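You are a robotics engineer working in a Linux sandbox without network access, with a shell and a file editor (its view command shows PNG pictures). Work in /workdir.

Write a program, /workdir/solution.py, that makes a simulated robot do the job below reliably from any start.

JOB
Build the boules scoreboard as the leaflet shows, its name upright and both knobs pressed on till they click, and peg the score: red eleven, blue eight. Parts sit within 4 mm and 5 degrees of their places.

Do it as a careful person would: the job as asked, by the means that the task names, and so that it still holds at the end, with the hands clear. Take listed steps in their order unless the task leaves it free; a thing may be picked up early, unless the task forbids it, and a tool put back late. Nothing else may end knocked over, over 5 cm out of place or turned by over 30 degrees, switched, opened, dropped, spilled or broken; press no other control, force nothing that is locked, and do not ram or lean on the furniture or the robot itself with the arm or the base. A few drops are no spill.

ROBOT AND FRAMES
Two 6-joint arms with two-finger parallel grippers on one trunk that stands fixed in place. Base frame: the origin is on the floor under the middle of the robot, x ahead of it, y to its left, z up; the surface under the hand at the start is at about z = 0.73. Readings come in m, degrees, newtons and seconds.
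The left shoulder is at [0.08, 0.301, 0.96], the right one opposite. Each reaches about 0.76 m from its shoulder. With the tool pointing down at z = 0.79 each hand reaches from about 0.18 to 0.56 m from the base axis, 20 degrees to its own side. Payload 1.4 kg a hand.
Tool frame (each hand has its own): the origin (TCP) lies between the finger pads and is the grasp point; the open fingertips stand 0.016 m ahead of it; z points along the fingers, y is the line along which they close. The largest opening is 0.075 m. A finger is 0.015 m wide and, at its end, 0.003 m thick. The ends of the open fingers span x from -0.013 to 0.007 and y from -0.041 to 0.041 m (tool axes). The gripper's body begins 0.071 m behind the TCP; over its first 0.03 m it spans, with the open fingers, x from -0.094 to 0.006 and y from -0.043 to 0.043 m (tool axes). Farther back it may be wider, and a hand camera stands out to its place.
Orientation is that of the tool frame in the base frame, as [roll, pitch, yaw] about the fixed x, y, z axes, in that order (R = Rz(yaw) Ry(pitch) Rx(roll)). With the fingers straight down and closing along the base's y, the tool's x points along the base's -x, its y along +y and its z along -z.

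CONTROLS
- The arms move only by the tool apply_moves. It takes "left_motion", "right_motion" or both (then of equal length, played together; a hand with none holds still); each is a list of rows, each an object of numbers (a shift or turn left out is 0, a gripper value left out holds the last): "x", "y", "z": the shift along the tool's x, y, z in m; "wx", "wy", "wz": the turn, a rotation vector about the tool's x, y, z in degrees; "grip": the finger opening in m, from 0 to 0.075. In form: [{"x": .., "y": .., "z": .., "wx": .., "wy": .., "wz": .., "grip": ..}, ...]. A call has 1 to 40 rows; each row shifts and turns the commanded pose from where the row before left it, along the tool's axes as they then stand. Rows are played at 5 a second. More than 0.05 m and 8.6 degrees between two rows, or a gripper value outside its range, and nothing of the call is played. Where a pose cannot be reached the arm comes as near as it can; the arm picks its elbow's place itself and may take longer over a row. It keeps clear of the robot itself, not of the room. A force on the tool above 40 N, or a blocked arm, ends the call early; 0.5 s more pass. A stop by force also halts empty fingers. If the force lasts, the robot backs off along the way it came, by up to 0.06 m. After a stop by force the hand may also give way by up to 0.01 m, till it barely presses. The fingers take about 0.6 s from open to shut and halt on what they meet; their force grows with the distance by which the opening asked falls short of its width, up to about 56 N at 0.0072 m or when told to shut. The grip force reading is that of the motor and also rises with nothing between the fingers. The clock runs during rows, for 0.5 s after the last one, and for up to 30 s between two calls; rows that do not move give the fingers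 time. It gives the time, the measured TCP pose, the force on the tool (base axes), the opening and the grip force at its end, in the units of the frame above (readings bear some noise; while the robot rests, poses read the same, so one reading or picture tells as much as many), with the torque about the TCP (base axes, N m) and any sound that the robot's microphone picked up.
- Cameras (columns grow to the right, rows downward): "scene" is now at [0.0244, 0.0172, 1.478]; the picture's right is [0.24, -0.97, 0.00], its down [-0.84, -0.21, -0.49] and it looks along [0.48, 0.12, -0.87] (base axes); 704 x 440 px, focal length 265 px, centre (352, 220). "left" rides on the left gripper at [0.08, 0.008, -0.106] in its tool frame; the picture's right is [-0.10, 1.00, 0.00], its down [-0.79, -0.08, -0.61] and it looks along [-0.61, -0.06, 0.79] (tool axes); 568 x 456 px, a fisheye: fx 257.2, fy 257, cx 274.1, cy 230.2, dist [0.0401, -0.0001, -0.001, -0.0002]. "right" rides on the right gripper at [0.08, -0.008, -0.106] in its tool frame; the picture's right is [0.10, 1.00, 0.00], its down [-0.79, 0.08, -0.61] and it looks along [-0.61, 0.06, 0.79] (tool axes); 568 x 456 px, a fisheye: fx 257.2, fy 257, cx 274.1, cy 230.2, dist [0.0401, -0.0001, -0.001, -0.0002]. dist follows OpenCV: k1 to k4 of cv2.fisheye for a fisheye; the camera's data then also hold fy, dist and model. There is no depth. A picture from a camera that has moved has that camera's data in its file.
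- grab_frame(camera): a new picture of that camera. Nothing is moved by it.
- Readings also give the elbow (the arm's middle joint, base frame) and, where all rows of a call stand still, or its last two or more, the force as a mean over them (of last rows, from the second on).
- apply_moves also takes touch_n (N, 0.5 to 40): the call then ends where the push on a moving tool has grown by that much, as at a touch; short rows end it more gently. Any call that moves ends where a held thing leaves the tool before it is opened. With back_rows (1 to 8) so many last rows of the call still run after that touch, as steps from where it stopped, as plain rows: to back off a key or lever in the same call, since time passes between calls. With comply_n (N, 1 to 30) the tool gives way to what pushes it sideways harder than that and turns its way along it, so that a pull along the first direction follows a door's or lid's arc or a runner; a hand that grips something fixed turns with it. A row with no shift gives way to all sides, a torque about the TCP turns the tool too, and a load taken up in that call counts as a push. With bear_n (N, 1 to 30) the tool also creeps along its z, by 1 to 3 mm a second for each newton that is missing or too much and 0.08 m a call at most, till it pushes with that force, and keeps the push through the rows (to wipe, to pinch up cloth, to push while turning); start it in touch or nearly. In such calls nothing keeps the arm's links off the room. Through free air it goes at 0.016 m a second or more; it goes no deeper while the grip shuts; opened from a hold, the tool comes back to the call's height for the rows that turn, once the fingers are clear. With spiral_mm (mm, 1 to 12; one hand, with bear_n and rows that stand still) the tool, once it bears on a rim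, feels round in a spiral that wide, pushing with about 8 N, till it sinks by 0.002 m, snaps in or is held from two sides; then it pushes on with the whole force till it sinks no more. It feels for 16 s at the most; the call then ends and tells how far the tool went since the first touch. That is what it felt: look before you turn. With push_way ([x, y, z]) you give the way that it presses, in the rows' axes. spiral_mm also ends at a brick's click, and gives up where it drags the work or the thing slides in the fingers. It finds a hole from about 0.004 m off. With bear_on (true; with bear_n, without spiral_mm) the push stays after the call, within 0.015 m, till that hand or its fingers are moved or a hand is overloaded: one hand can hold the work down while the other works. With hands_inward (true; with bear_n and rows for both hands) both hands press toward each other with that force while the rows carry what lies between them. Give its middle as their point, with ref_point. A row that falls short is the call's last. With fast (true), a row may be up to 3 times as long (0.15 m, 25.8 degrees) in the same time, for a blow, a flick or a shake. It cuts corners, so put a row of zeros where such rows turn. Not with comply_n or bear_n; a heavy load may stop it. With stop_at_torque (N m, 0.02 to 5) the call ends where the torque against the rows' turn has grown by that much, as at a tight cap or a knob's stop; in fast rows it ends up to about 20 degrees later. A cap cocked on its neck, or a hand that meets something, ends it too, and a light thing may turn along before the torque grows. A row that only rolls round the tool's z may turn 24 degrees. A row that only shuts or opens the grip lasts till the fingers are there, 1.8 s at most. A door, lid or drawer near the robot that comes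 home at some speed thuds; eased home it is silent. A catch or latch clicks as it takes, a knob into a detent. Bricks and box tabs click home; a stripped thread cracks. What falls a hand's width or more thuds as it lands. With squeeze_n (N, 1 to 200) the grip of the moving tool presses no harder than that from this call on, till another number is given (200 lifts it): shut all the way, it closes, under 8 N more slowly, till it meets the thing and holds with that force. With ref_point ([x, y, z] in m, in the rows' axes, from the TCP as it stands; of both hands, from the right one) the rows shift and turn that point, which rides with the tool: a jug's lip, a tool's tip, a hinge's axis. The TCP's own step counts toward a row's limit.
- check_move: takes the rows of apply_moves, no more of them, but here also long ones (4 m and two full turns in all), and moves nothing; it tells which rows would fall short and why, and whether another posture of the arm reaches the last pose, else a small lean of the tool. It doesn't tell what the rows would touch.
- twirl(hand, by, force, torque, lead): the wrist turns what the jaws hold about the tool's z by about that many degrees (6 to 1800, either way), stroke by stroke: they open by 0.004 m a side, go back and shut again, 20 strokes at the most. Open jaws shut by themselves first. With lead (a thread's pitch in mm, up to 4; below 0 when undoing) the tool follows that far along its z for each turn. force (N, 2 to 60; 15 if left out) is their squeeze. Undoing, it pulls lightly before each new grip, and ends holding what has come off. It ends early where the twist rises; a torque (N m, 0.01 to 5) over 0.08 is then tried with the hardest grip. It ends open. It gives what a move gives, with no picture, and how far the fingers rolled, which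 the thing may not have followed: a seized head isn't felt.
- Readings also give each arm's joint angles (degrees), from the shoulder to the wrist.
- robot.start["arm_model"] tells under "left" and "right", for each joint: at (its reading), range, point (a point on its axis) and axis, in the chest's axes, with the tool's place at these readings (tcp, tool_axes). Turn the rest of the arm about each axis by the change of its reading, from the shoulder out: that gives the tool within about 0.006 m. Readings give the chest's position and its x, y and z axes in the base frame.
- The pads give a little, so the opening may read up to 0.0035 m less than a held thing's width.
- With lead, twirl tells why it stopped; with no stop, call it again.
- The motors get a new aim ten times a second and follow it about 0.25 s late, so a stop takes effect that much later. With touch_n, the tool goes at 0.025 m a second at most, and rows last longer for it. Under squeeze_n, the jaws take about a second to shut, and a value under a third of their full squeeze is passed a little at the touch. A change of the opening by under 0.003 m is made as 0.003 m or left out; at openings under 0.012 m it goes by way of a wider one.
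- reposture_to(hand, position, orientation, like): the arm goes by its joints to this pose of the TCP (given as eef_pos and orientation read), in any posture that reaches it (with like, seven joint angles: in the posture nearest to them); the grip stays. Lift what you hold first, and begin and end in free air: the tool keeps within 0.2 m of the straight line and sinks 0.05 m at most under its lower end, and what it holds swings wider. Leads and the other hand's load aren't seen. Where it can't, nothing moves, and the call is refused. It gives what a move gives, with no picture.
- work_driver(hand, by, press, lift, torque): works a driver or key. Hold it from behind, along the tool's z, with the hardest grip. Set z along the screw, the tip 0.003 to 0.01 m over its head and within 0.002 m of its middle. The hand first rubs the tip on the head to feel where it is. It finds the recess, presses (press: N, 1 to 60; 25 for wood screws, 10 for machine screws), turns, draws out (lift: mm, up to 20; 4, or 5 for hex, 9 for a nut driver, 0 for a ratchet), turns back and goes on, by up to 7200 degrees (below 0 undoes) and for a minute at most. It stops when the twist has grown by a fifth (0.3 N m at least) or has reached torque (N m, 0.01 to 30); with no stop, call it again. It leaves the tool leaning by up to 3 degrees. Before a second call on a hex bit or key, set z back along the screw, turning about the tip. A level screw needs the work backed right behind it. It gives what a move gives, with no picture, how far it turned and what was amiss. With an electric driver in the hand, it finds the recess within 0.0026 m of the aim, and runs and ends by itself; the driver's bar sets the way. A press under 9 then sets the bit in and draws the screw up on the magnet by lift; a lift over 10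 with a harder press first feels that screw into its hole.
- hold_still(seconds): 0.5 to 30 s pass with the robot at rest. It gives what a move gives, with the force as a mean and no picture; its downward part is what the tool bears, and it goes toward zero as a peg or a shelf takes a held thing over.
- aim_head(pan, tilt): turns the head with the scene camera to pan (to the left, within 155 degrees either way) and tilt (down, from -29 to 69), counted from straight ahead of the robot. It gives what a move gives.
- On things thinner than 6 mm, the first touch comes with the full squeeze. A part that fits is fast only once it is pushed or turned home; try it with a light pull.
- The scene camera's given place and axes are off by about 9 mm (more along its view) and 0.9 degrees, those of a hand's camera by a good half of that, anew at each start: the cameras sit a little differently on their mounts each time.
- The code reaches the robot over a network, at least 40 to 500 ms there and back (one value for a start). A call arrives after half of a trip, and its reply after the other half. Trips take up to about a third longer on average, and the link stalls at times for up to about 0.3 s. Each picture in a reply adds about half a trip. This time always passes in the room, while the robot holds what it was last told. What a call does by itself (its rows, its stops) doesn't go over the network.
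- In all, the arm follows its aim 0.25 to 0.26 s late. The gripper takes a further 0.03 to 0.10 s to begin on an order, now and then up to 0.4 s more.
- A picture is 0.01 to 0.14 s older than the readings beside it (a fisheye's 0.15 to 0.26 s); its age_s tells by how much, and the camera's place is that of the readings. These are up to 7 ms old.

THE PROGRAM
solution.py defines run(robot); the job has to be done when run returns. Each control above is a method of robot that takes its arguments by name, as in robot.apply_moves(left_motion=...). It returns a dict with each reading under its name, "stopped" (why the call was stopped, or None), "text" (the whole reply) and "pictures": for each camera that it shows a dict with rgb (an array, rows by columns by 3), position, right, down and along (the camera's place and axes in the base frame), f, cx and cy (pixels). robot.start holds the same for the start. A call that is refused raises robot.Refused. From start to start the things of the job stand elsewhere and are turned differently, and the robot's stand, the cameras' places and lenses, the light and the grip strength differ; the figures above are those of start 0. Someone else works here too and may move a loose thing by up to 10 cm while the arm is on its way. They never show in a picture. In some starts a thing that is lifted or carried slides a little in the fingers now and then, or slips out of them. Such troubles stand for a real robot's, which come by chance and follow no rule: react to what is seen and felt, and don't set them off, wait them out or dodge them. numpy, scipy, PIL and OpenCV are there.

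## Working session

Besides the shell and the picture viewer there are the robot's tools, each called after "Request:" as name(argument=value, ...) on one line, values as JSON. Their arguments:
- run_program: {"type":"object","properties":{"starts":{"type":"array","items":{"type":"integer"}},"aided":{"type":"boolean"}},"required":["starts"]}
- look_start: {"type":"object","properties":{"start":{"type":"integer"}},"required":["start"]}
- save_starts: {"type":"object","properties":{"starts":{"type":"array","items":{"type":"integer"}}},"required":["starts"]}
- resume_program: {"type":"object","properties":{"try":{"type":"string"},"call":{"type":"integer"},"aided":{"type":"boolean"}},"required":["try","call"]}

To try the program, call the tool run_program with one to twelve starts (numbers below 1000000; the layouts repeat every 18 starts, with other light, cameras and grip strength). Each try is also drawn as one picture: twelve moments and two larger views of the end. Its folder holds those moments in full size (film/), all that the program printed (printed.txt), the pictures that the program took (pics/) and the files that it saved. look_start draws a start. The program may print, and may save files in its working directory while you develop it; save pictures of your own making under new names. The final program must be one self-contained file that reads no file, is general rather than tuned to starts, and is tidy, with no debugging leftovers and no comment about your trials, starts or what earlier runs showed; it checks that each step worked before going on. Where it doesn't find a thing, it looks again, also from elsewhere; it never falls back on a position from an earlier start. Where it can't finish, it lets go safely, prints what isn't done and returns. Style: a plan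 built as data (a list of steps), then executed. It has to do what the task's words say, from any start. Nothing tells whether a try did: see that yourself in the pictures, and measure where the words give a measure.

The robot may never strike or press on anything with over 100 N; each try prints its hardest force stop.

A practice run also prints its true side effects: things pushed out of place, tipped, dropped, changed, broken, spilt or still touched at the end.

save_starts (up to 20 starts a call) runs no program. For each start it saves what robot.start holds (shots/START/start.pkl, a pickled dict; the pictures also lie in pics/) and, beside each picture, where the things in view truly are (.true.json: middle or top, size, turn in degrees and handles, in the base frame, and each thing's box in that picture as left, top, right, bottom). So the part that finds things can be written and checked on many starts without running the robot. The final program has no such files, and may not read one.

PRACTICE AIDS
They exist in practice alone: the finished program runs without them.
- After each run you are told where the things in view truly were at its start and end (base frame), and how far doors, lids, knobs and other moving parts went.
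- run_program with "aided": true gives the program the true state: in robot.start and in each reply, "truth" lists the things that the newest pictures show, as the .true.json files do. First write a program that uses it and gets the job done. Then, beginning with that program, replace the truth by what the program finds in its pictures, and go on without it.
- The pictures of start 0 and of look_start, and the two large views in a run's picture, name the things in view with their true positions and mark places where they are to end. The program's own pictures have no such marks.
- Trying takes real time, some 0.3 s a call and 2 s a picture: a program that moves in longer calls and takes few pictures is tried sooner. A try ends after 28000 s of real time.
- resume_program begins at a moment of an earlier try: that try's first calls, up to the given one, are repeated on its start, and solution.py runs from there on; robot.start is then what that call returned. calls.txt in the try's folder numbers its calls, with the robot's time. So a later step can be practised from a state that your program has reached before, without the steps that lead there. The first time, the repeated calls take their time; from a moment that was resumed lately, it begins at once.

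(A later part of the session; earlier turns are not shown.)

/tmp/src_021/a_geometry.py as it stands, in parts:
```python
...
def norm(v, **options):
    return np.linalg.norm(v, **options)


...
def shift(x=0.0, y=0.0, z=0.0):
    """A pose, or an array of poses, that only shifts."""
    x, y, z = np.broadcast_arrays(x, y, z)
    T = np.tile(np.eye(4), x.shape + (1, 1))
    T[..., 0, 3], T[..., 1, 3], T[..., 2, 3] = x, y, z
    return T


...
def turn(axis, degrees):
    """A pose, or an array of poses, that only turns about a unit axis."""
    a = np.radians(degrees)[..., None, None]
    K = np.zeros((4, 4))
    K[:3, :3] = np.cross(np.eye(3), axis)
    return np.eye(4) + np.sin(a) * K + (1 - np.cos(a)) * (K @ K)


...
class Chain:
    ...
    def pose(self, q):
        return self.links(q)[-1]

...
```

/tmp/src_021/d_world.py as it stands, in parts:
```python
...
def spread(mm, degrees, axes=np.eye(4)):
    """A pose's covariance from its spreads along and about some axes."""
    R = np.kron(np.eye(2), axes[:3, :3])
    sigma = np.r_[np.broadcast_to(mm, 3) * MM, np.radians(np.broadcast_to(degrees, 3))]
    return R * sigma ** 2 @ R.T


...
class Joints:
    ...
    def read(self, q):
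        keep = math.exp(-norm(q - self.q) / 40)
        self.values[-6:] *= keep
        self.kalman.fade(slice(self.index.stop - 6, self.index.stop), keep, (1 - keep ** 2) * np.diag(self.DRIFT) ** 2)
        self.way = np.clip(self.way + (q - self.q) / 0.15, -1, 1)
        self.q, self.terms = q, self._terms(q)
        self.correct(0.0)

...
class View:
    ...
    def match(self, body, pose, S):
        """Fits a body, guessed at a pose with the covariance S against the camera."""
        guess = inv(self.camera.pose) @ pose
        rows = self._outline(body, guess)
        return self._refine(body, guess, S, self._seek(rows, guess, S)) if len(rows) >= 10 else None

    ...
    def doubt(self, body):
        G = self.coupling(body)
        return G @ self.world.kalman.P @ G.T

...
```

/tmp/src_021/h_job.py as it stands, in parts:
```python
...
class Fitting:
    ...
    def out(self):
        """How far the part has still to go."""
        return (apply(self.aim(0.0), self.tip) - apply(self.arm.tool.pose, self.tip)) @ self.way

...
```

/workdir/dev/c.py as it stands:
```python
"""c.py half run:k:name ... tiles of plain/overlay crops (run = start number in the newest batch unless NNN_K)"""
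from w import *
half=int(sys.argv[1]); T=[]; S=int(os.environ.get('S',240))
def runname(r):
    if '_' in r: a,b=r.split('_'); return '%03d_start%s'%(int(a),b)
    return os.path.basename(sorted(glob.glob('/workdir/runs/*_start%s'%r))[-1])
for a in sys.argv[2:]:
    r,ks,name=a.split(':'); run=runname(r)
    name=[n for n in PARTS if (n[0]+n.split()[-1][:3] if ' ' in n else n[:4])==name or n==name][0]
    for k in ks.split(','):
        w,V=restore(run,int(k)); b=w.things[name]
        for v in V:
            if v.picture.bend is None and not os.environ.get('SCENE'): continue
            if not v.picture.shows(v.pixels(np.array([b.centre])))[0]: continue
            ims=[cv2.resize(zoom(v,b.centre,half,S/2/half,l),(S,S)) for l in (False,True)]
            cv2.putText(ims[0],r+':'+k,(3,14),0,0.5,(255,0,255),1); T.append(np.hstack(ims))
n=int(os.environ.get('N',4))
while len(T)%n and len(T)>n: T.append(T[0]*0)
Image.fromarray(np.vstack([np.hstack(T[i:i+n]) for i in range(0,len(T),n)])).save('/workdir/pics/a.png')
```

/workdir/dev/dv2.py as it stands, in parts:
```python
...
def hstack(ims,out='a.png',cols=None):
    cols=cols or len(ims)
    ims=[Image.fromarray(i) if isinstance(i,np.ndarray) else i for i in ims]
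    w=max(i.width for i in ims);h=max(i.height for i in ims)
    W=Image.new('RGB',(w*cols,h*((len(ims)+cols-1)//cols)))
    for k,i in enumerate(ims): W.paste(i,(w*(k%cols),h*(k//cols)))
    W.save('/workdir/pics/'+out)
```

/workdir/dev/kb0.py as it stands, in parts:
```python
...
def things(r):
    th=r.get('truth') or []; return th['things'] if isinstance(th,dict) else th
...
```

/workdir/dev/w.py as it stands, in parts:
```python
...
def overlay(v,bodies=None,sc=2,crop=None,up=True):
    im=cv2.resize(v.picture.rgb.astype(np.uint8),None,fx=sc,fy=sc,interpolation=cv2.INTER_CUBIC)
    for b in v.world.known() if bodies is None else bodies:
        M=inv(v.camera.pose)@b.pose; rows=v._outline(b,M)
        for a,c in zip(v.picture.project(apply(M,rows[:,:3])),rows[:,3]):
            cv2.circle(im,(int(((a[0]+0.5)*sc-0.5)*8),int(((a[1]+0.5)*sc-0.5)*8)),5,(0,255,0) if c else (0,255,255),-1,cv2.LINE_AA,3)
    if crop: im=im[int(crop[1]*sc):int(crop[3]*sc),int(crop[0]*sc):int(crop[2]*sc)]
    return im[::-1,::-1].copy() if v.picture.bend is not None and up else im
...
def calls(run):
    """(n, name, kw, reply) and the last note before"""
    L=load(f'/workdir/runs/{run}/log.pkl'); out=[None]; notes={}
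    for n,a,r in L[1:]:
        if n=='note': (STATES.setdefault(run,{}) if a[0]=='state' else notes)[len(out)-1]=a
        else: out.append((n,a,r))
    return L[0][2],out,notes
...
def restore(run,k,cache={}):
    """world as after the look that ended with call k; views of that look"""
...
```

View /workdir/pics/a.png

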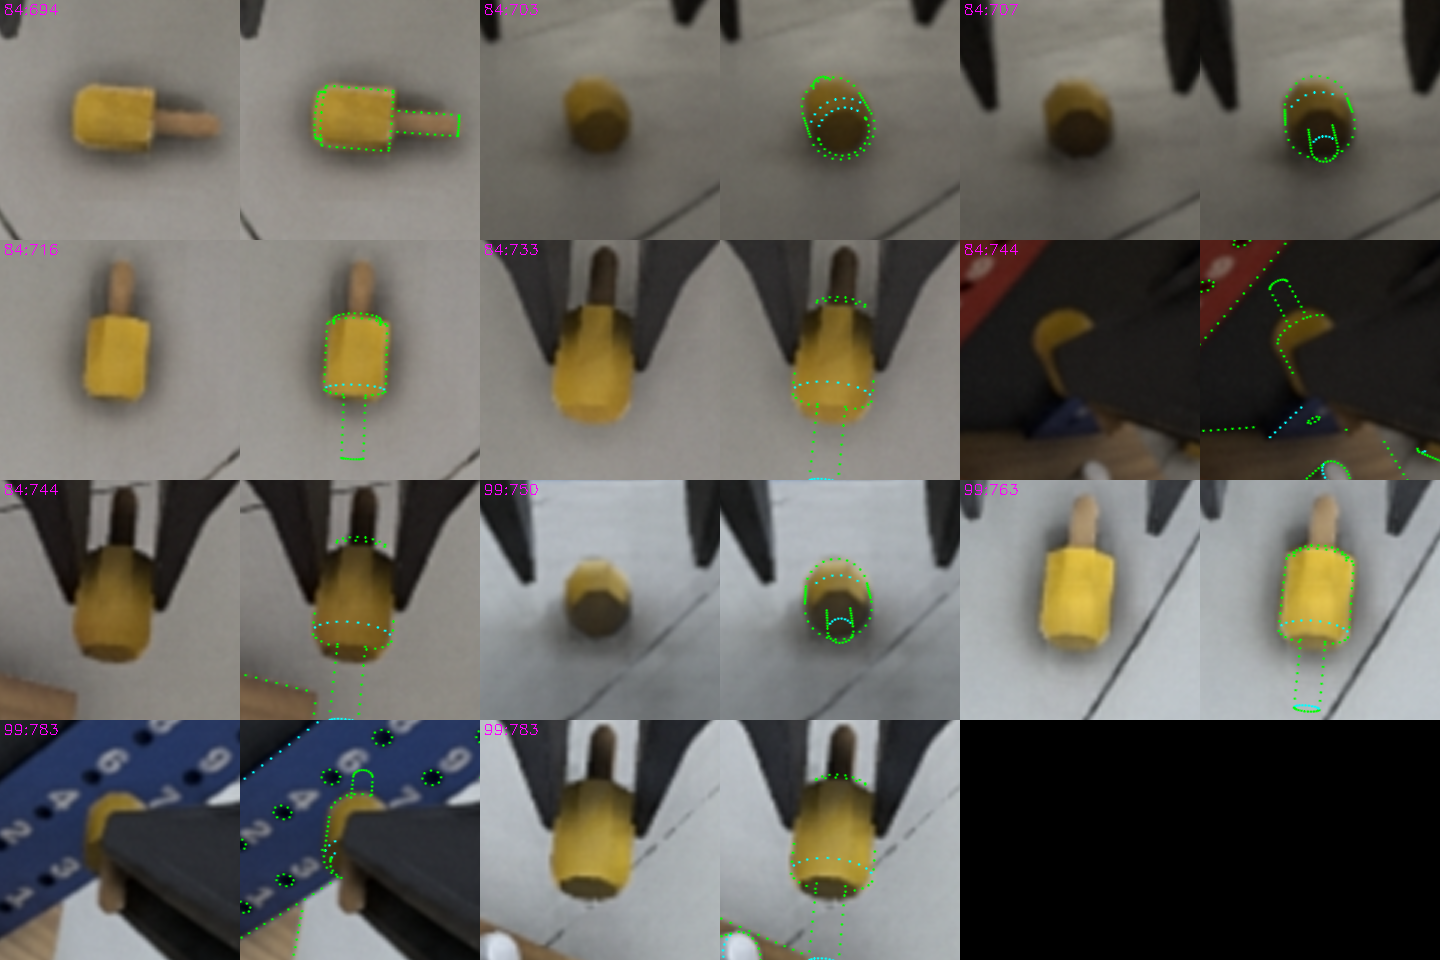

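```bash
cd /workdir; sed -n 75,264p src/d_world.py; cat dev/w.py | head -80
```

```text
    OFFSET, SAG, SLUMP = [0.8, 0.7, 0.8, 2.8, 1.6, 2.1], [0, 2, 2, 4, 4, 2], [0, 0, 0, 0.12, 0.15, 0.1]
    PLAY, DRIFT = [0.12, 0.03, 0.03, 0.06, 0.08, 0.1], [0.06, 0.06, 0.06, 0.1, 0.12, 0.1]

    def __init__(self, kalman, chain, q):
        self.kalman, self.chain = kalman, chain
        sigma = np.r_[[0.005] * 3, self.OFFSET, self.SAG, self.SLUMP, self.PLAY, self.DRIFT]
        # The readings are nearly right about the fingertips' place, so the base's shift undoes most of the offsets there.
        tie = np.eye(len(sigma))
        tie[:3, 4:8] = -chain.jacobian(q)[:3, 1:5]
        self.index = kalman.enrol(self, tie * sigma ** 2 @ tie.T)
        self.values, self.way, self.q = np.zeros(len(sigma)), np.zeros(6), q
        self.read(q)

    def _terms(self, q):
        J = self.chain.jacobian(q)
        weight = self.chain.pose(q)[:3, :3] @ (-0.035, 0, -0.1)
        lever = -np.degrees(J[2] + np.cross(J[3:].T, weight)[:, 2])
        return np.hstack([np.diag(v) for v in (np.ones(6), lever, np.tanh(lever / 0.01), -self.way, np.ones(6))])

    def read(self, q):
        keep = math.exp(-norm(q - self.q) / 40)
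        self.values[-6:] *= keep
        self.kalman.fade(slice(self.index.stop - 6, self.index.stop), keep, (1 - keep ** 2) * np.diag(self.DRIFT) ** 2)
        self.way = np.clip(self.way + (q - self.q) / 0.15, -1, 1)
        self.q, self.terms = q, self._terms(q)
        self.correct(0.0)

    def correct(self, error):
        self.values = self.values + error
        self.true = self.q + self.terms @ self.values[3:]
        self.pose = move(self.values[:3]) @ self.chain.pose(self.true)

    def jacobian(self):
        J = np.zeros((6, len(self.kalman.P)))
        J[:, self.index] = np.hstack([np.eye(6, 3), adjoint(move(self.pose[:3, 3])) @ self.chain.jacobian(self.true) @ self.terms])
        return J

    def reading_for(self, true):
        return true - self._terms(true) @ self.values[3:]


class Body(Frame):
    """A thing with a shape; known tells whether its pose can be trusted."""

    def __init__(self, kalman, name, kind):
        super().__init__(kalman, rel=shift(0.35, 0.0, TABLE))
        self.name, self.kind, self.shape = name, kind, kind.shape
        self.known, self.fits = False, []
        self.tumbled = False     # whether it may lie in any way, and not only on the table
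        self.trusted = False     # whether it is taken to sit in the fingers as it was gripped, whatever the pictures seem to show
        self.failures = []       # the arms and grips that it didn't work with

    @property
    def centre(self):
        return apply(self.pose, self.shape.middle)

    @property
    def size(self):
        return norm(np.ptp(self.shape.blocks[0], axis=0))

    @property
    def seated(self):
        return isinstance(self.parent, Body) and self.parent.name != "holder"

    def rides_on(self, other):
        return self is other or (isinstance(self.parent, Body) and self.parent.rides_on(other))


FAIR, GOOD, FINE = 0.33, 0.4, 0.5      # the qualities from which a match is heeded, speaks for a thing, and is heeded in the hand


@dataclass
class Fit:
    """How a body's edges matched a picture: its shift from the guess, and the information about that."""
    shift: np.ndarray
    H: np.ndarray
    b: np.ndarray
    quality: float
    length: float
    surprise: float

    @property
    def merit(self):
        """Above 0 where the picture speaks for the body being there."""
        return (self.quality - GOOD) * math.sqrt(min(self.length, 400))


class View:
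    """A picture, taken by a camera of the filter, in which bodies are matched."""

    def __init__(self, world, camera, data):
        self.world, self.camera, self.picture = world, camera, Picture(data)
        x, y = grid(np.arange(0.25, 0.65, 0.01), np.arange(-0.4, 0.7, 0.01))
        table = np.c_[x, y, np.full(len(x), TABLE)]
        table = table[self.sees(table)]
        if len(table) > 150:
            self.picture.balance(self.pixels(table))
            world.whites[camera] = self.picture.white
        self.picture.white = world.whites.get(camera, self.picture.white)

    def pixels(self, points):
        return self.picture.project(apply(inv(self.camera.pose), points))

    def sees(self, points, but=()):
        seen = self.picture.shows(self.pixels(points))
        seen[seen] = ~self.world.hides(self.camera.pose[:3, 3], points[seen], but)
        return seen

    def _outline(self, body, M):
        """The rows of a body's outline that show when its pose in the camera is M."""
        eye = inv(M)[:3, 3]
        rows = body.shape.outline(eye)
        rows = rows[~body.shape.hides(eye, rows[:, :3], -0.0006)]
        if not body.shape.solids:
            return rows[self.picture.shows(self.picture.project(apply(M, rows[:, :3])))]
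        return rows[self.sees(apply(self.camera.pose @ M, rows[:, :3]), [body])]

    def _edges(self, rows, M):
        """Pixels, normals, pixel lengths and the pixels' Jacobians by the body's pose."""
        points = rows[:, :3]
        pixels = self.picture.project(apply(M, points))
        slope = np.stack([self.picture.project(apply(M, points + 1e-5 * axis)) - pixels for axis in np.eye(3)], -1) / 1e-5
        along, out = (slope @ rows[:, 5:8, None])[..., 0], (slope @ rows[:, 8:11, None])[..., 0]
        normals = unit(along)[:, ::-1] * (-1, 1)
        normals *= np.where((normals * out).sum(1) < 0, -1, 1)[:, None]
        return pixels, normals, norm(along, axis=1) * rows[:, 4], np.concatenate([slope, np.cross(points[:, None], slope)], -1)

    def _seek(self, rows, M, S):
        """The shift, within the covariance S, at which an outline best fits the blurred picture."""
        rows = rows[::1 + len(rows) // 110]
        pixels, normals, lengths, J = self._edges(rows, M)
        values, vectors = np.linalg.eigh(S)
        root = vectors * np.sqrt(np.maximum(values, 0))
        _, sways, ways = np.linalg.svd((J @ root).reshape(-1, 6) / math.sqrt(len(rows)), full_matrices=False)
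        root, weights = root @ ways.T, np.minimum(lengths, 6)
        if sways[0] < 1.0:
            return np.zeros(6)
        blurs = [b for b in (6.0, 3.0, 1.5) if b < min(sways[0], norm(pixels.std(0)) / (8 if STEEL in rows[:, 3] else 2))] + [1.0]
        random = np.random.default_rng(0)
        z = random.normal(size=(int(np.clip(40 * np.maximum(sways / blurs[0], 1).prod(), 400, 6000)), 6)) * 1.4 * np.minimum(sways, 1)
        for blur in np.repeat(blurs, 2):
            moved = pixels + (z @ (J @ root).reshape(-1, 6).T).reshape(len(z), -1, 2)
            score = self.picture.evidence(moved, normals, rows[:, 3].astype(int), blur) @ weights / weights.sum()
            best = z[np.argsort(0.005 * (z * z).sum(1) - score)[:30]]
            z = np.vstack([best, np.repeat(best, 15, 0) + random.normal(size=(450, 6)) * np.minimum(0.6 * blur / sways, 0.4)])
        return root @ z[0]

    def match(self, body, pose, S):
        """Fits a body, guessed at a pose with the covariance S against the camera."""
        guess = inv(self.camera.pose) @ pose
        rows = self._outline(body, guess)
        return self._refine(body, guess, S, self._seek(rows, guess, S)) if len(rows) >= 10 else None

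    def _refine(self, body, guess, S, x):
        """Draws an outline, from a shift, onto the nearest edges; a seventh unknown lets it swell or shrink a little."""
        S, x = block_diag(S, 1.0), np.r_[x, 0.0]
        for reach, widths in ((4, (1.6, 1.2, 0.9)), (2.5, (0.9, 0.7, 0.6)), (2, (0.6, 0.5))):
            M = guess @ twist(x[:6])
            rows = self._outline(body, M)
            if len(rows) < 10:
                return None
            pixels, normals, lengths, J = self._edges(rows, M)
            A = (normals[:, None] @ J)[:, 0]
            scale = norm(A[:, :3], axis=1) * MM
            offsets, strengths = self.picture.peaks(pixels, normals, rows[:, 3].astype(int), reach)
            offsets, lengths = offsets + (A @ x[:6])[:, None], np.minimum(lengths, 4)
            A = np.c_[A, np.hypot(0.25, 0.2 * scale) * (rows[:, 3] > 0)]
            for width in widths:
                near = strengths * np.exp(-0.5 * ((offsets - (A @ x)[:, None]) / np.hypot(width, 0.25 * scale)[:, None]) ** 2)
                found = near.sum(1)
                weights = lengths / 4 * found / (found + 0.3)
                weights *= min(1.0, 20 / max(weights.sum(), 1e-6)) / ((0.6 * width) ** 2 + (0.2 * scale) ** 2)
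                H, b = A.T @ (A * weights[:, None]), A.T @ (weights * (near * offsets).sum(1) / (found + 1e-9))
                pull = np.linalg.solve(np.eye(7) + H @ S, b)
                x = S @ pull
        lengths = lengths * (rows[:, 3] > 0)
        quality = near.max(1) @ lengths / (lengths.sum() + 5) / body.kind.contrast
        tie = H[:6, 6] / (H[6, 6] + 1)
        return Fit(x[:6], H[:6, :6] - np.outer(tie, H[6, :6]), b[:6] - tie * b[6], float(quality), float(lengths.sum()), float(pull @ x))

    def coupling(self, body):
        """How the filter's errors shift a body against the camera."""
        return adjoint(inv(body.pose)) @ (body.jacobian() - self.camera.jacobian())

    def doubt(self, body):
        G = self.coupling(body)
        return G @ self.world.kalman.P @ G.T

    def fit(self, body, extra=0.0):
        return self.match(body, body.pose, self.doubt(body) + extra)
import os
os.environ['OMP_NUM_THREADS']=os.environ['OPENBLAS_NUM_THREADS']='1'
from lib import *
cv2.setNumThreads(1)
for f in sorted(glob.glob('/workdir/src/[a-z]_*.py')): exec(compile(open(f).read(),f,'exec'))
def lying(x,y,yaw,z,c,cx=0): return shift(x,y,z)@turn(Z,yaw)@turn(X,-90)@shift(x=-cx,z=-c)
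def place(t):
    n=t['name']; x,y,z=t['centre']; yaw=t['yaw']
    if n=='red score post': return 'red',lying(x,y,yaw,.739,.0885,.003)
    if n=='blue score post': return 'blue',lying(x,y,yaw,.739,.0885,-.003)
    if n=='score peg': return 'peg',lying(x,y,yaw,.737,-.001)
    if 'leaflet' in n: return 'leaflet',shift(x,y,.73)@turn(Z,yaw)@shift(y=-.096)
    k={'scoreboard foot':'foot','name bar':'bar','ball knob':'knob','slate holder':'holder','slate':'slate','chalk stick':'chalk','jack ball':'jack'}.get(n)
    return k,shift(x,y,t['foot_top_z'][0]+.015*(k=='jack'))@turn(Z,yaw)
def overlay(v,bodies=None,sc=2,crop=None,up=True):
    im=cv2.resize(v.picture.rgb.astype(np.uint8),None,fx=sc,fy=sc,interpolation=cv2.INTER_CUBIC)
    for b in v.world.known() if bodies is None else bodies:
        M=inv(v.camera.pose)@b.pose; rows=v._outline(b,M)
        for a,c in zip(v.picture.project(apply(M,rows[:,:3])),rows[:,3]):
            cv2.circle(im,(int(((a[0]+0.5)*sc-0.5)*8),int(((a[1]+0.5)*sc-0.5)*8)),5,(0,255,0) if c else (0,255,255),-1,cv2.LINE_AA,3)
    if crop: im=im[int(crop[1]*sc):int(crop[3]*sc),int(crop[0]*sc):int(crop[2]*sc)]
    return im[::-1,::-1].copy() if v.picture.bend is not None and up else im
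class Stub:
    def __init__(s,start): s.start=start
def truth_world(i):
    start,P,T=survey(i); w=World(Stub(start)); free=dict(w.things)
    for t in sorted(T,key=lambda t:t['name']!='slate holder'):
        k,p=place(t); n=[n for n in free if PARTS[n]==k][0]; b=free.pop(n)
        if b.parent is None: w.lay(b,p,spread((1,1,.1),(.05,.05,.7)))
        b.known=True
    return w,P,T
def replay(i,hook):
    w,P,T=truth_world(i)
    for cam,p,r in P:
        for a in w.arms: a.read(r)
        v=View(w,w.cameras[cam],p); w.track(v); hook(w,cam,v)
    return w
def rect(v,T,xr,yr,res,step=0.02):
    xs=np.arange(xr[0],xr[1],res); ys=np.arange(yr[1],yr[0],-res)
    G=np.stack(list(np.meshgrid(xs,ys))+[np.zeros((len(ys),len(xs)))],-1)
    im=Image.fromarray(cv2.remap(v.picture.rgb,v.pixels(apply(T,G.reshape(-1,3))).reshape(len(ys),-1,2).astype(np.float32),None,cv2.INTER_CUBIC).clip(0,255).astype(np.uint8)); d=ImageDraw.Draw(im)
    for x in np.arange(np.ceil(xr[0]/step),xr[1]/step)*step:
        u=(x-xr[0])/res; d.text((u+1,0),'%d'%round(x*1000),fill=(255,0,255))
        for y in np.arange(np.ceil(yr[0]/step),yr[1]/step)*step:
            t=(yr[1]-y)/res; d.line([u-2,t,u+2,t],fill=(0,255,0)); d.line([u,t-2,u,t+2],fill=(0,255,0))
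    for y in np.arange(np.ceil(yr[0]/step),yr[1]/step)*step: d.text((0,(yr[1]-y)/res-5),'%d'%round(y*1000),fill=(255,0,255))
    return im
def ideal(i):
    w,P,T=truth_world(i)
    for arm in w.arms: arm.joints.values[:]=0; arm.tool.rel=np.eye(4); arm.joints.correct(0)
    for n in IN_HOLDER: w.things[n].known=True
    return w
STATES={}
def calls(run):
    """(n, name, kw, reply) and the last note before"""
    L=load(f'/workdir/runs/{run}/log.pkl'); out=[None]; notes={}
    for n,a,r in L[1:]:
        if n=='note': (STATES.setdefault(run,{}) if a[0]=='state' else notes)[len(out)-1]=a
        else: out.append((n,a,r))
    return L[0][2],out,notes
def joint_log(run,hand):
    st,C,_=calls(run); ch=Chain(st,hand); cmd=read_pose(st,hand); out={}
    for k,c in enumerate(C):
        if c is None or c[0] not in('apply_moves','hold_still') or 'refused' in c[2]: continue
        rows=c[1].get(hand+'_motion',[]); path=[]
        for row in rows:
            v=[row.get(n,0) for n in ('x','y','z','wx','wy','wz')]; cmd=cmd@twist(np.r_[v[:3],np.radians(v[3:])]); path.append(ch.angles(cmd))
        if c[2]['stopped'] and rows: cmd=read_pose(c[2],hand)
        out[k]=dict(order=ch.angles(cmd),q=ch.angles(read_pose(c[2],hand)),rows=len(rows),path=path,t=c[2]['clock'],F=np.r_[c[2][hand+'_force'],c[2][hand+'_moment']],ja=c[2][hand+'_joint angles'])
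    return ch,out
def pic(c):
    cam=c[1]['camera']; p=dict(c[2]['pictures'][cam]); p['rgb']=cv2.imdecode(p['rgb'],1); return p
def restore(run,k,cache={}):
    """world as after the look that ended with call k; views of that look"""
    if run not in cache: cache[run]=calls(run)
    st,C,N=cache[run]
    k=min(j for j in N if j>=k and N[j][0]=='look'); _,cams,S=N[k]
    class W0(World):
        def track(s,v): pass
    w=W0(Stub(st)); del W0.track
```

```bash
cd /workdir/dev; grep -n "!" ../runs/021_start94/trace.txt | head -30 | cut -c1-160; tail -12 ../runs/021_start94/printed.txt | cut -c1-200;  grep -n "!" ../runs/021_start112/trace.txt | head -30 | cut -c1-160; cat tt.py
```

```text
100: 155  286  683      ! settle NoWay('out of reach')
101: 155  286  683     ! take NoWay('out of reach')
102: 155  286  683    ! bring NoWay('out of reach')
103: 155  286  683   ! place NoWay('out of reach')
122: 190  346  767     look left,right foot 66/79 rpos 86/68 bpos 79 hold 58 nbar 81 slat 94 leaf 21!/76 jack 21 chal 38 fkno 79 speg 38 red post off [-9.53  4.
124: 195  354  780     look left,right foot 64/80 rpos 84/74 bpos 79 hold 18 nbar 91 slat 77 leaf 19!/79 jack 28 chal 56 fkno 86 speg 51 red post off [-1.64 -2.
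137: 219  394  850      look left,right foot 67/77 rpos 71/81 bpos 76 hold 26 nbar 93 slat 83 leaf 85!/78 jack 41 chal 33 fkno 84 red post off [ 0.67 -1.14  1.2
216: 376  671 1291       ! play Trouble('stopped in row 6 (right hand): the held thing left the tool; the commanded pose is now the measured one')
217: 376  671 1291      ! glide Trouble('stopped in row 6 (right hand): the held thing left the tool; the commanded pose is now the measured one')
218: 376  671 1291     ! take Trouble('stopped in row 6 (right hand): the held thing left the tool; the commanded pose is now the measured one')
219: 376  671 1291    ! bring Trouble('stopped in row 6 (right hand): the held thing left the tool; the commanded pose is now the measured one')
220: 376  671 1291   ! place Trouble('stopped in row 6 (right hand): the held thing left the tool; the commanded pose is now the measured one')
246: 418  752 1390      ! play Trouble('stopped in row 6 (right hand): the held thing left the tool; the commanded pose is now the measured one')
247: 418  752 1390     ! insert Trouble('stopped in row 6 (right hand): the held thing left the tool; the commanded pose is now the measured one')
248: 418  752 1390    ! bring Trouble('stopped in row 6 (right hand): the held thing left the tool; the commanded pose is now the measured one')
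249: 418  752 1390   ! place Trouble('stopped in row 6 (right hand): the held thing left the tool; the commanded pose is now the measured one')
254: 428  771 1411   look left,right,scene foot 65 bpos 41 hold 56/57/92 leaf 75/69 jack 74/87!/65 chal 65/54/43 fkno 96/43 skno 92/41 fpeg 10/79 speg 81
263: 436  786 1440    ! bring NoGrip('no grip takes the name bar to its place')
285: 475  864 1527   ! place NoGrip('no grip takes the name bar to its place')
293: 481  871 1542    ! bring NoGrip('no grip takes the name bar to its place')
295: 481  871 1542   ! place NoGrip('no grip takes the name bar to its place')
303: 491  898 1570    ! bring NoGrip('no grip takes the name bar to its place')
305: 491  898 1570   ! place NoGrip('no grip takes the name bar to its place')
313: 499  914 1595    ! bring NoGrip('no grip takes the name bar to its place')
315: 499  914 1595   ! place NoGrip('no grip takes the name bar to its place')
stand the red post on the left: out of reach
put the name bar on, upright: stopped in row 6 (right hand): the held thing left the tool; the commanded pose is now the measured one
put the name bar on, upright: the name bar slipped out
put the name bar on, upright: stopped in row 6 (right hand): the held thing left the tool; the commanded pose is now the measured one
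put the name bar on, upright: the name bar slipped out
put the name bar on, upright: no grip takes the name bar to its place
put the name bar on, upright: no grip takes the name bar to its place
put the name bar on, upright: no grip takes the name bar to its place
put the name bar on, upright: no grip takes the name bar to its place
Not done: put the name bar on, upright; press the left knob on till it clicks; press the right knob on till it clicks; stand the chalk in its hole; lay the jack on its ring; peg red 11; peg blue 8; lo
177: 311  644 1182      ! play Trouble('stopped in row 11 (right hand): the held thing left the tool; the commanded pose is now the measured one')
178: 311  644 1182     ! insert Trouble('stopped in row 11 (right hand): the held thing left the tool; the commanded pose is now the measured one')
179: 311  644 1182    ! bring Trouble('stopped in row 11 (right hand): the held thing left the tool; the commanded pose is now the measured one')
180: 311  644 1182   ! place Trouble('stopped in row 11 (right hand): the held thing left the tool; the commanded pose is now the measured one')
203: 340  728 1287     ! take Trouble("the slate isn't where it was")
204: 340  728 1287    ! bring Trouble("the slate isn't where it was")
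205: 340  728 1287   ! place Trouble("the slate isn't where it was")
264: 447  980 1578     ! take Trouble('missed the slate')
265: 447  980 1578    ! bring Trouble('missed the slate')
266: 447  980 1578   ! place Trouble('missed the slate')
292: 493 1096 1718    ! bring NoGrip('no grip takes the slate to its place')
294: 493 1096 1718   ! place NoGrip('no grip takes the slate to its place')
321: 549 1272 1896     ! play Trouble("stopped in row 19 (left hand): the force on the tool passed its limit at 50 N (the readings are from after the stop) (han
322: 549 1272 1896    ! observe Trouble("stopped in row 19 (left hand): the force on the tool passed its limit at 50 N (the readings are from after the stop) (h
323: 549 1272 1896   ! find Trouble("stopped in row 19 (left hand): the force on the tool passed its limit at 50 N (the readings are from after the stop) (hand 
342: 578 1348 1976     ! take Trouble("the slate isn't where it was")
343: 578 1348 1976    ! bring Trouble("the slate isn't where it was")
344: 578 1348 1976   ! place Trouble("the slate isn't where it was")
389: 653 1524 2172     ! take Trouble('missed the slate')
390: 653 1524 2172    ! bring Trouble('missed the slate')
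391: 653 1524 2172   ! place Trouble('missed the slate')
453: 772 1833 2532     ! take Trouble('missed the slate')
454: 772 1833 2532    ! bring Trouble('missed the slate')
455: 772 1833 2532   ! place Trouble('missed the slate')
"""tt.py run from to name... : truth of things in the foot's frame at each picture (only when changed)"""
from w import *
run=sys.argv[1]; run=run if '_' in run else os.path.basename(sorted(glob.glob('/workdir/runs/*_start%s'%run))[-1])
st,C,N=calls(run); last={}; F=None
for k in range(1,min(int(sys.argv[3])+1,len(C))):
    if C[k][0]!='grab_frame': continue
    th=C[k][2].get('truth') or []; th=th['things'] if isinstance(th,dict) else th
    for t in th:
        if t['name']=='scoreboard foot': F=shift(*t['centre'][:2],.73)@turn(Z,t['yaw']); fy=t['yaw']
    if k<int(sys.argv[2]): continue
    out=[]
    for t in th:
        if any(n in t['name'] for n in sys.argv[4:]):
            s=(tuple(t['centre']),t['yaw'])
            if s not in last.setdefault(t['name'],[])[-(2 if t['name'] in('ball knob','score peg') else 1):]:
                last[t['name']].append(s); p=np.array(t['centre']) if t['name']=='scoreboard foot' else apply(inv(F),t['centre'])
                out.append('%s %s y%.0f'%(t['name'].replace('score ',''),' '.join('%.0f'%v for v in p*1e3),t['yaw'] if t['name']=='scoreboard foot' else wrap(t['yaw']-fy)))
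    if out: print(k,' | '.join(out))
```

```bash
cd /workdir/dev; W=190 ./f 94 335 500 nbar | cut -c1-190 | head -70; python tt.py 94 330 520 bar holder foot jack chalk knob peg
```

```text
335 gl [0.8 -0.2 -1.1] deg 0.3 tip [-1.2 0.3 86] rot [-0.1 0.3 -0.1]
337 gl [0.6 -0.1 1.4] deg 0.6 tip [-1.9 0 67.5] rot [-0.2 0.6 -0]
339 gl [0.4 0.6 3.2] deg 0.5 tip [-2 -0.8 50.7] rot [-0.2 0.5 0.1]
341 gl [0.3 0.9 2.6] deg 0.7 tip [-2.2 -1.3 33.4] rot [-0.3 0.6 -0.1]
343 gl [1.2 0 2.4] deg 0.6 tip [-2.6 0.2 19.5] rot [-0.2 0.6 -0.1]
346 look left,right nbar 80 slate off [-1.67 0.1 18.48] rot [-0.17 0.74 0.14]
346 release right
347 fingers 21.6 -> 21.6 force 0
349 gl [11.8 5.9 13.4] deg 4.0
349 verify slate
352 look left,right nbar 69 slate off [-0.2 0.28 -1.59] rot [-0.29 0.41 1.38]
352 take name bar right grip [4 0 19] z[-0.5 0 -0.87]
355 fingers 40.0 -> 39.6 force 0
359 look right nbar 86
361 se2 [-1.2 0.6 -1.4] deg 0.43
363 look right nbar 86
367 se4 [-0.6 0.5 -0.4] deg 0.17
369 gl [-0.7 1.2 0.5] deg 0.4
371 gl [1.2 -1.3 0.1] deg 0.3
373 gl [-0.7 0.1 -0.5] deg 0.1
374 fingers 0.0 -> 23.3 force 59
376 REPLY stopped in row 6 (right hand): the held thing left the tool; the commanded pose is now the measured one ['stopped in row 6 (right hand): the held thing left the tool; the commanded
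376 ! glide Trouble('stopped in row 6 (right hand): the held thing left the tool; the commanded pose is now the measured one')
376 ! take Trouble('stopped in row 6 (right hand): the held thing left the tool; the commanded pose is now the measured one')
376 lose name bar
376 find
376 observe left
380 observe right
386 look left,right,scene
386 search name bar True [417.08 -308.78]
386 lose name bar tumbled=False
386 observe left
388 observe right
394 look left,right,scene
394 search name bar True [418.34 -308.39]
394 take name bar right grip [-4 0 19] z[0.5 0 -0.87]
399 fingers 40.0 -> 40.0 force 0
403 look right nbar 85
405 se2 [0.7 0.6 -0.3] deg 0.33
407 look right nbar 85
409 se2 [-1.1 0.5 -0.7] deg 0.16
411 gl [0.2 -1.2 0.2] deg 0.2
412 fingers 0.0 -> 23.4 force 60
414 gl [-0.1 0 -2.1] deg 0.1
416 look right nbar 88
416 insert name bar short 0 strength 26
418 REPLY stopped in row 6 (right hand): the held thing left the tool; the commanded pose is now the measured one ['stopped in row 6 (right hand): the held thing left the tool; the commanded
418 ! insert Trouble('stopped in row 6 (right hand): the held thing left the tool; the commanded pose is now the measured one')
418 lose name bar
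418 find
418 observe left
422 observe right
428 look left,right,scene
428 search name bar True [431.46 -285.42]
428 lose name bar tumbled=False
428 observe left
430 observe right
436 look left,right,scene
436 search name bar True [430.61 -285.52]
436 take first knob right grip [0 1 21] z[0 0 -1]
441 fingers 46.0 -> 46.4 force 0
447 look right nbar 79
449 se2 [-1.9 0.3 -1.3] deg 0.34
451 look right nbar 85
453 se2 [-0.3 0.5 0] deg 0.19
455 gl [1.2 0 0.3] deg 0.1
456 fingers 0.0 -> 28.3 force 59
458 gl [-0.6 -0.2 -0.9] deg 0.0
460 look right nbar 83
460 put right
345 scoreboard foot 416 84 745 y-150 | peg -207 -385 7 y93 | peg 254 91 7 y81 | chalk stick 52 256 36 y64 | jack ball 76 305 37 y64 | name bar 192 340 12 y145 | ball knob 204 251 17 y-141 | ball knob 320 134 17 y-137 | slate holder 38 228 13 y64
384 name bar 189 338 12 y143
416 name bar 191 339 40 y143
426 name bar 167 324 12 y141
460 ball knob 204 252 46 y-141
464 ball knob 224 164 47 y172 | ball knob 320 134 17 y-137
475 ball knob 224 164 17 y172
```

```bash
cd /workdir/dev; W=190 ./f 112 280 500 slat | cut -c1-190 | head -90; python tt.py 112 280 800 slate foot
```

```text
281 stir 2.5N r0 tip [2.6 -2.5 -0.9] rot [-0.2 -0.5 0]
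283 relax tip [2.9 -2.5 -0.6] rot [-0.2 -0.5 -0.1]
283 release left
284 fingers 61.5 -> 61.5 force 0
286 gl [-0.5 0 1.3] deg 0.4
286 verify blue post
289 look left,right slat 83/90 blue post off [0.95 -2.43 0.22] rot [-0.01 0.18 0.01]
289 take slate right grip [-2 0 155] z[0.77 0 -0.64]
292 fingers 22.0 -> 22.5 force 0
296 look right slat 91
298 se2 [-0.9 0.5 -0.4] deg 0.14
300 look right slat 92
302 se2 [-0.5 0 1] deg 0.16
304 gl [-0.3 0.8 -0.8] deg 0.3
305 fingers 0.0 -> 5.5 force 59
307 gl [-0.9 0.7 -2.3] deg 0.3
309 look right slat 83 slate off [30.65 215.89 6.87] rot [-0.33 0.16 62.43]
309 insert slate short 20 strength 15
311 REPLY stopped in row 11 (right hand): the held thing left the tool; the commanded pose is now the measured one ['stopped in row 11 (right hand): the held thing left the tool; the command
311 ! insert Trouble('stopped in row 11 (right hand): the held thing left the tool; the commanded pose is now the measured one')
311 lose slate
311 find
311 observe left
315 observe right
321 search leaflet True [653.74 -20.85]
321 look left,right,scene
321 spot slate False
321 search slate True [690.65 -141.51]
321 lose slate tumbled=False
321 observe left
323 observe right
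329 look left,right,scene
329 spot slate False
329 search slate True [314.21 169.28]
329 take slate left grip [22 0 155] z[0.77 0 -0.64]
334 fingers 22.0 -> 22.5 force 0
338 search slate False
338 look left slat 21
338 lose slate tumbled=False
340 gl [2.7 -2.2 0.2] deg 0.4
340 ! take Trouble("the slate isn't where it was")
340 find
340 observe left
342 observe right
350 look left,right,scene
350 search slate False
350 observe left
352 observe right
358 look left,right,scene
358 search slate False
358 observe left
360 observe right
366 look left,right,scene
366 search slate False
366 observe left
368 observe right
374 look left,right,scene
374 search slate True [313.75 169.26]
374 lose slate tumbled=False
374 observe left
376 observe right
382 look left,right,scene
382 search slate False
382 observe left
384 observe right
392 look left,right,scene
392 search slate True [334.67 181.58]
392 lose slate tumbled=False
392 observe left
394 observe right
400 look left,right,scene
400 search slate False
400 observe left
402 observe right
408 look left,right,scene
408 search slate True [377.44 738.41]
408 lose slate tumbled=False
408 observe left
412 observe right
420 look left,right,scene
420 search slate True [320.51 173.22]
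420 take slate left grip [-22 0 155] z[-0.77 0 -0.64]
421 fingers 22.0 -> 22.5 force 0
427 search slate False
427 look left slat 23
431 se4 [0.3 1.9 -1.2] deg 0.61
433 search slate False
433 look left slat 39
435 se2 [-0.2 0.9 0] deg 0.17
437 gl [1.1 -0.8 0.6] deg 0.2
288 scoreboard foot 398 144 745 y-149 | slate 31 239 86 y62 | slate holder 56 288 13 y62
309 slate 31 238 113 y63 | slate holder 57 288 13 y63
319 slate -13 258 20 y66
```

```bash
cd /workdir/dev; N=3 S=300 python c.py 110 94:436,460:nbar; cp ../pics/a.png ../pics/b.png; ls ../runs/021_start112/ ../runs/021_start112/film; cat > /tmp/v.py <<'E'
from w import *
run=sys.argv[1]; T=[]
for k in sys.argv[2].split(','):
    w,V=restore(run,int(k))
    T+=[cv2.resize(overlay(v,sc=1),(568,456)) for v in V if v.picture.bend is not None]
while len(T)%3: T.append(T[0]*0)
Image.fromarray(np.vstack([np.hstack(T[i:i+3]) for i in range(0,len(T),3)])).save('/workdir/pics/a.png')
E
cp /tmp/v.py v.py; python v.py 021_start112 321,329,350
```

```text
../runs/021_start112/:
calls.txt
film
film.png
log.pkl
pics
printed.txt
solution.py
trace.txt

../runs/021_start112/film:
00_0s.png
01_137s.png
02_354s.png
03_767s.png
04_977s.png
05_1200s.png
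06_1443s.png
07_1594s.png
08_1687s.png
09_1785s.png
10_1926s.png
11_2034s.png
```

View /workdir/pics/b.png

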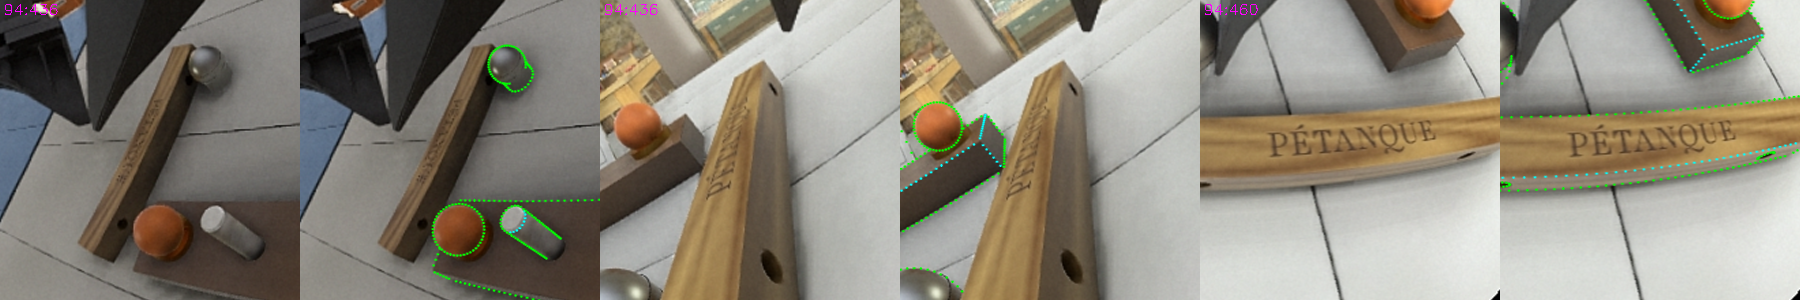

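View /workdir/pics/a.png

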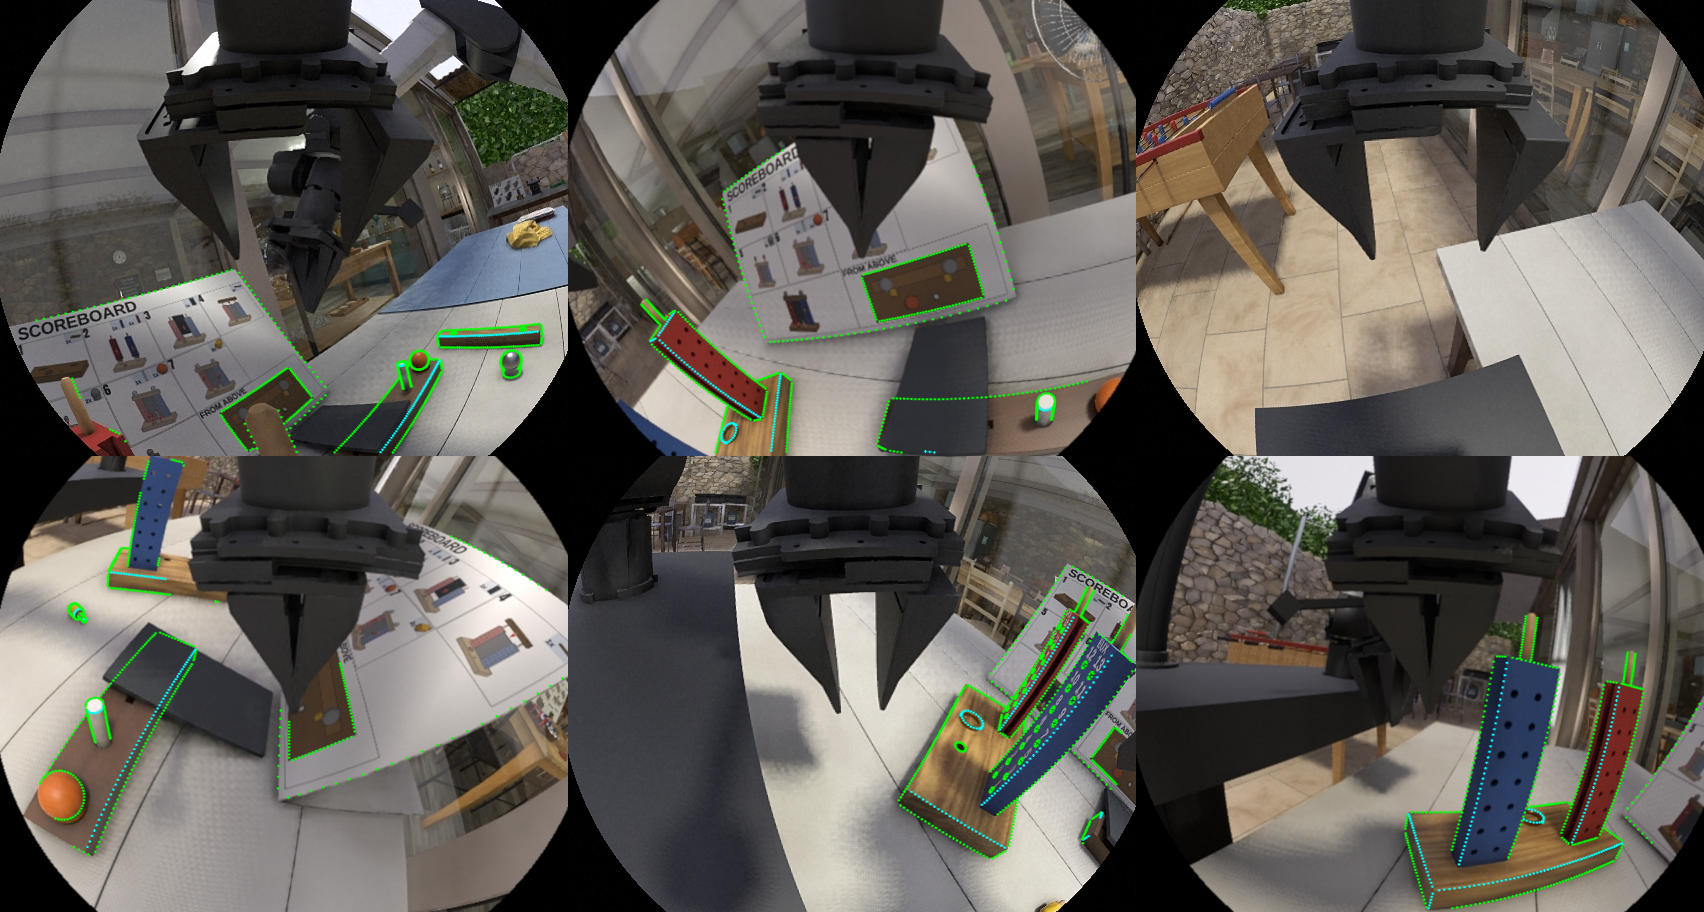

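```bash
cd /workdir/runs; ls | wc -l; for d in *; do s=${d#*start}; x=$(grep -h "slipped out" $d/printed.txt | grep -v "!" | sed 's/.*: the //; s/ slipped out//' | tr '\n' ','); [ -n "$x" ] && echo "$d L$((s%18)) $x $(tail -1 $d/printed.txt | cut -c1-30)"; done; echo; for d in *; do s=${d#*start}; echo -n "$((s%18)) "; done
```

```text
73
016_start19 L1 second knob, The board is built and the sco
016_start35 L17 name bar, The board is built and the sco
017_start36 L0 first knob, The board is built and the sco
017_start40 L4 first knob,second knob, The board is built and the sco
017_start42 L6 second knob, Not done: press the right knob
017_start43 L7 slate, The board is built and the sco
017_start45 L9 second knob, Not done: press the right knob
017_start47 L11 name bar, The board is built and the sco
018_start65 L11 slate, Not done: slide the slate betw
019_start75 L3 second knob, The board is built and the sco
021_start112 L4 slate, Not done: slide the slate betw
021_start85 L13 red post, The board is built and the sco
021_start86 L14 blue post, Not done: stand the blue post 
021_start87 L15 foot, The board is built and the sco
021_start94 L4 name bar,name bar, Not done: put the name bar on,
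021_start98 L8 foot,foot,foot, The board is built and the sco

12 2 0 1 3 4 5 7 8 10 11 13 15 17 0 1 3 4 5 7 8 11 15 17 0 2 3 4 5 6 7 9 11 12 14 15 1 8 10 13 16 17 2 4 5 6 9 11 0 1 2 3 4 5 6 7 8 9 11 17 0 4 8 10 12 13 14 15 16 4 6 8 9 
```

```bash
cd /workdir/dev; cat > slips.py <<'E'
from w import *
import re
for d in sorted(glob.glob('/workdir/runs/*')):
    if 'slipped out' not in open(d+'/printed.txt').read() or not os.path.exists(d+'/log.pkl'): continue
    run=os.path.basename(d); st,C,N=calls(run); names=re.findall(r'^[a-z].*: the (.*) slipped out',open(d+'/printed.txt').read(),re.M)
    grip={}; i=0; gap={'left':1,'right':1}
    for k,c in enumerate(C):
        if not c or c[0] not in('apply_moves','hold_still') or 'refused' in c[2]: continue
        r=c[2]
        for h in ('left','right'):
            rows=c[1].get(h+'_motion')
            if rows and rows[0].get('grip')==0: grip[h]=(r['clock'],np.array(r[h+'_eef_pos']),k)
            elif h in grip and gap[h]>0.003 and r[h+'_finger_gap']<0.003:
                t,p,k0=grip[h]; q=np.array(r[h+'_eef_pos'])
                print(run,k,names[i:i+1],'moves since grip',sum(x[0]=='apply_moves' for x in C[k0+1:k+1]),'dt %.1f'%(r['clock']-t),'dz %.0f dxy %.0f'%((q-p)[2]*1e3,norm((q-p)[:2])*1e3),str(r['stopped'])[:20],'of',len(rows or []),r.get('heard')); i+=1
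            gap[h]=r[h+'_finger_gap']
E
python slips.py
```

```text
016_start19 340 ['second knob'] moves since grip 1 dt 2.2 dz 29 dxy 1 stopped in row 6 (le of 6 None
016_start35 220 ['name bar'] moves since grip 2 dt 7.6 dz 106 dxy 53 stopped in row 8 (ri of 36 None
017_start36 254 ['first knob'] moves since grip 2 dt 7.9 dz 117 dxy 66 stopped in row 11 (l of 40 None
017_start40 275 ['first knob'] moves since grip 2 dt 5.5 dz 41 dxy 14 stopped in row 6 (le of 40 None
017_start40 344 ['second knob'] moves since grip 2 dt 6.7 dz 46 dxy 14 stopped in row 10 (l of 40 None
017_start42 323 ['second knob'] moves since grip 2 dt 11.9 dz 33 dxy 22 stopped in row 9 (ri of 40 None
017_start43 248 ['slate'] moves since grip 1 dt 2.1 dz 42 dxy 7 stopped in row 6 (ri of 6 None
017_start45 279 ['second knob'] moves since grip 2 dt 7.0 dz 116 dxy 59 stopped in row 9 (ri of 32 None
017_start47 340 ['name bar'] moves since grip 2 dt 8.6 dz 182 dxy 111 stopped in row 14 (l of 40 thud
018_start65 247 ['slate'] moves since grip 1 dt 2.0 dz 47 dxy 8 stopped in row 6 (ri of 6 None
019_start75 407 ['second knob'] moves since grip 1 dt 2.1 dz 31 dxy 4 stopped in row 6 (ri of 6 None
021_start112 311 ['slate'] moves since grip 2 dt 10.3 dz 60 dxy 36 stopped in row 11 (r of 40 None
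021_start85 190 ['red post'] moves since grip 2 dt 7.2 dz 100 dxy 19 stopped in row 7 (le of 40 None
021_start86 1574 ['blue post'] moves since grip 1 dt 2.4 dz 32 dxy 2 stopped in row 6 (le of 6 None
021_start87 84 ['foot'] moves since grip 1 dt 2.1 dz 42 dxy 13 stopped in row 6 (le of 6 None
021_start94 376 ['name bar'] moves since grip 1 dt 2.7 dz 31 dxy 4 stopped in row 6 (ri of 6 None
021_start94 418 ['name bar'] moves since grip 2 dt 6.5 dz 73 dxy 25 stopped in row 6 (ri of 40 None
021_start98 158 ['foot'] moves since grip 2 dt 9.0 dz 73 dxy 30 stopped in row 18 (l of 40 None
021_start98 200 ['foot'] moves since grip 1 dt 2.4 dz 38 dxy 9 stopped in row 6 (le of 6 None
021_start98 254 ['foot'] moves since grip 2 dt 7.0 dz 61 dxy 34 stopped in row 10 (l of 40 None
```

```bash
cd /workdir/dev; cat > flip.py <<'E'
from w import *
REV=shift(z=-0.0165)@turn(X,180)
for run in sys.argv[1:]:
    st,C,N=calls(run); out=[]
    ks=[k for k in N if N[k][0]=='look']
    for k in ks:
        if k<0.55*max(ks) and k%3: continue
        w,V=restore(run,k)
        for n in ('first peg','second peg'):
            b=w.things[n]
            if not b.known or b.seated: continue
            m=[sum(f.merit for f in (v.match(b,p,v.doubt(b)+spread(1,1)) for v in V) if f and f.length>25) for p in (b.pose,b.pose@REV)]
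            if m[0] or m[1]: out.append((k,n[0],b.parent is not None,m[0],m[1]-m[0]))
    d=np.array([o[4] for o in out])
    print(run,len(out),'median %.1f'%np.median(d),' '.join('%d%s%s:%.1f%+.1f'%(o[0],o[1],'H'*o[2],o[3],o[4]) for o in out if o[4]>0.7),flush=True)
E
(python flip.py 021_start84 021_start98 021_start82 021_start85 021_start87 019_start72 019_start75 > /tmp/f1.txt &) ; python flip.py 021_start99 021_start88 021_start96 021_start116 019_start73 019_start74 019_start77; sleep 20; cat /tmp/f1.txt
```

```text
021_start99 72 median -2.7 746s:1.5+0.8 759s:1.8+2.9 763s:2.6+2.8 772s:0.4+4.9 783s:2.5+5.4 790s:4.0+3.4
021_start88 59 median -1.9 794s:2.8+0.7 800s:2.8+0.8 809s:-0.0+0.9
021_start96 109 median -2.4 1030f:2.8+1.4 1083f:1.5+1.1
021_start116 77 median -1.4 535f:1.5+0.8 838f:0.7+0.9
019_start73 52 median -2.9 494f:0.7+1.0 503f:0.2+1.0
019_start74 75 median -2.4 
019_start77 47 median -2.7 
021_start84 84 median -2.3 716f:1.2+2.7 720f:1.8+3.0 733f:-0.5+5.3 744f:-0.5+8.6 751f:-0.1+6.3
021_start98 66 median -2.2 174f:-3.4+1.4
021_start82 72 median -2.5 810f:2.6+0.9
021_start85 56 median -2.1 905s:2.9+0.8
021_start87 113 median -2.4 854f:0.9+0.8 869f:1.9+2.3 875f:2.7+1.6 884f:0.2+3.8 890f:0.5+3.3 905f:2.5+1.7 972f:1.4+0.7 976f:0.9+0.9 995f:0.4+0.9 1145f:1.9+0.7 1214s:0.7+0.9
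019_start72 75 median -2.4 472f:2.9+0.7
019_start75 71 median -2.1 
```

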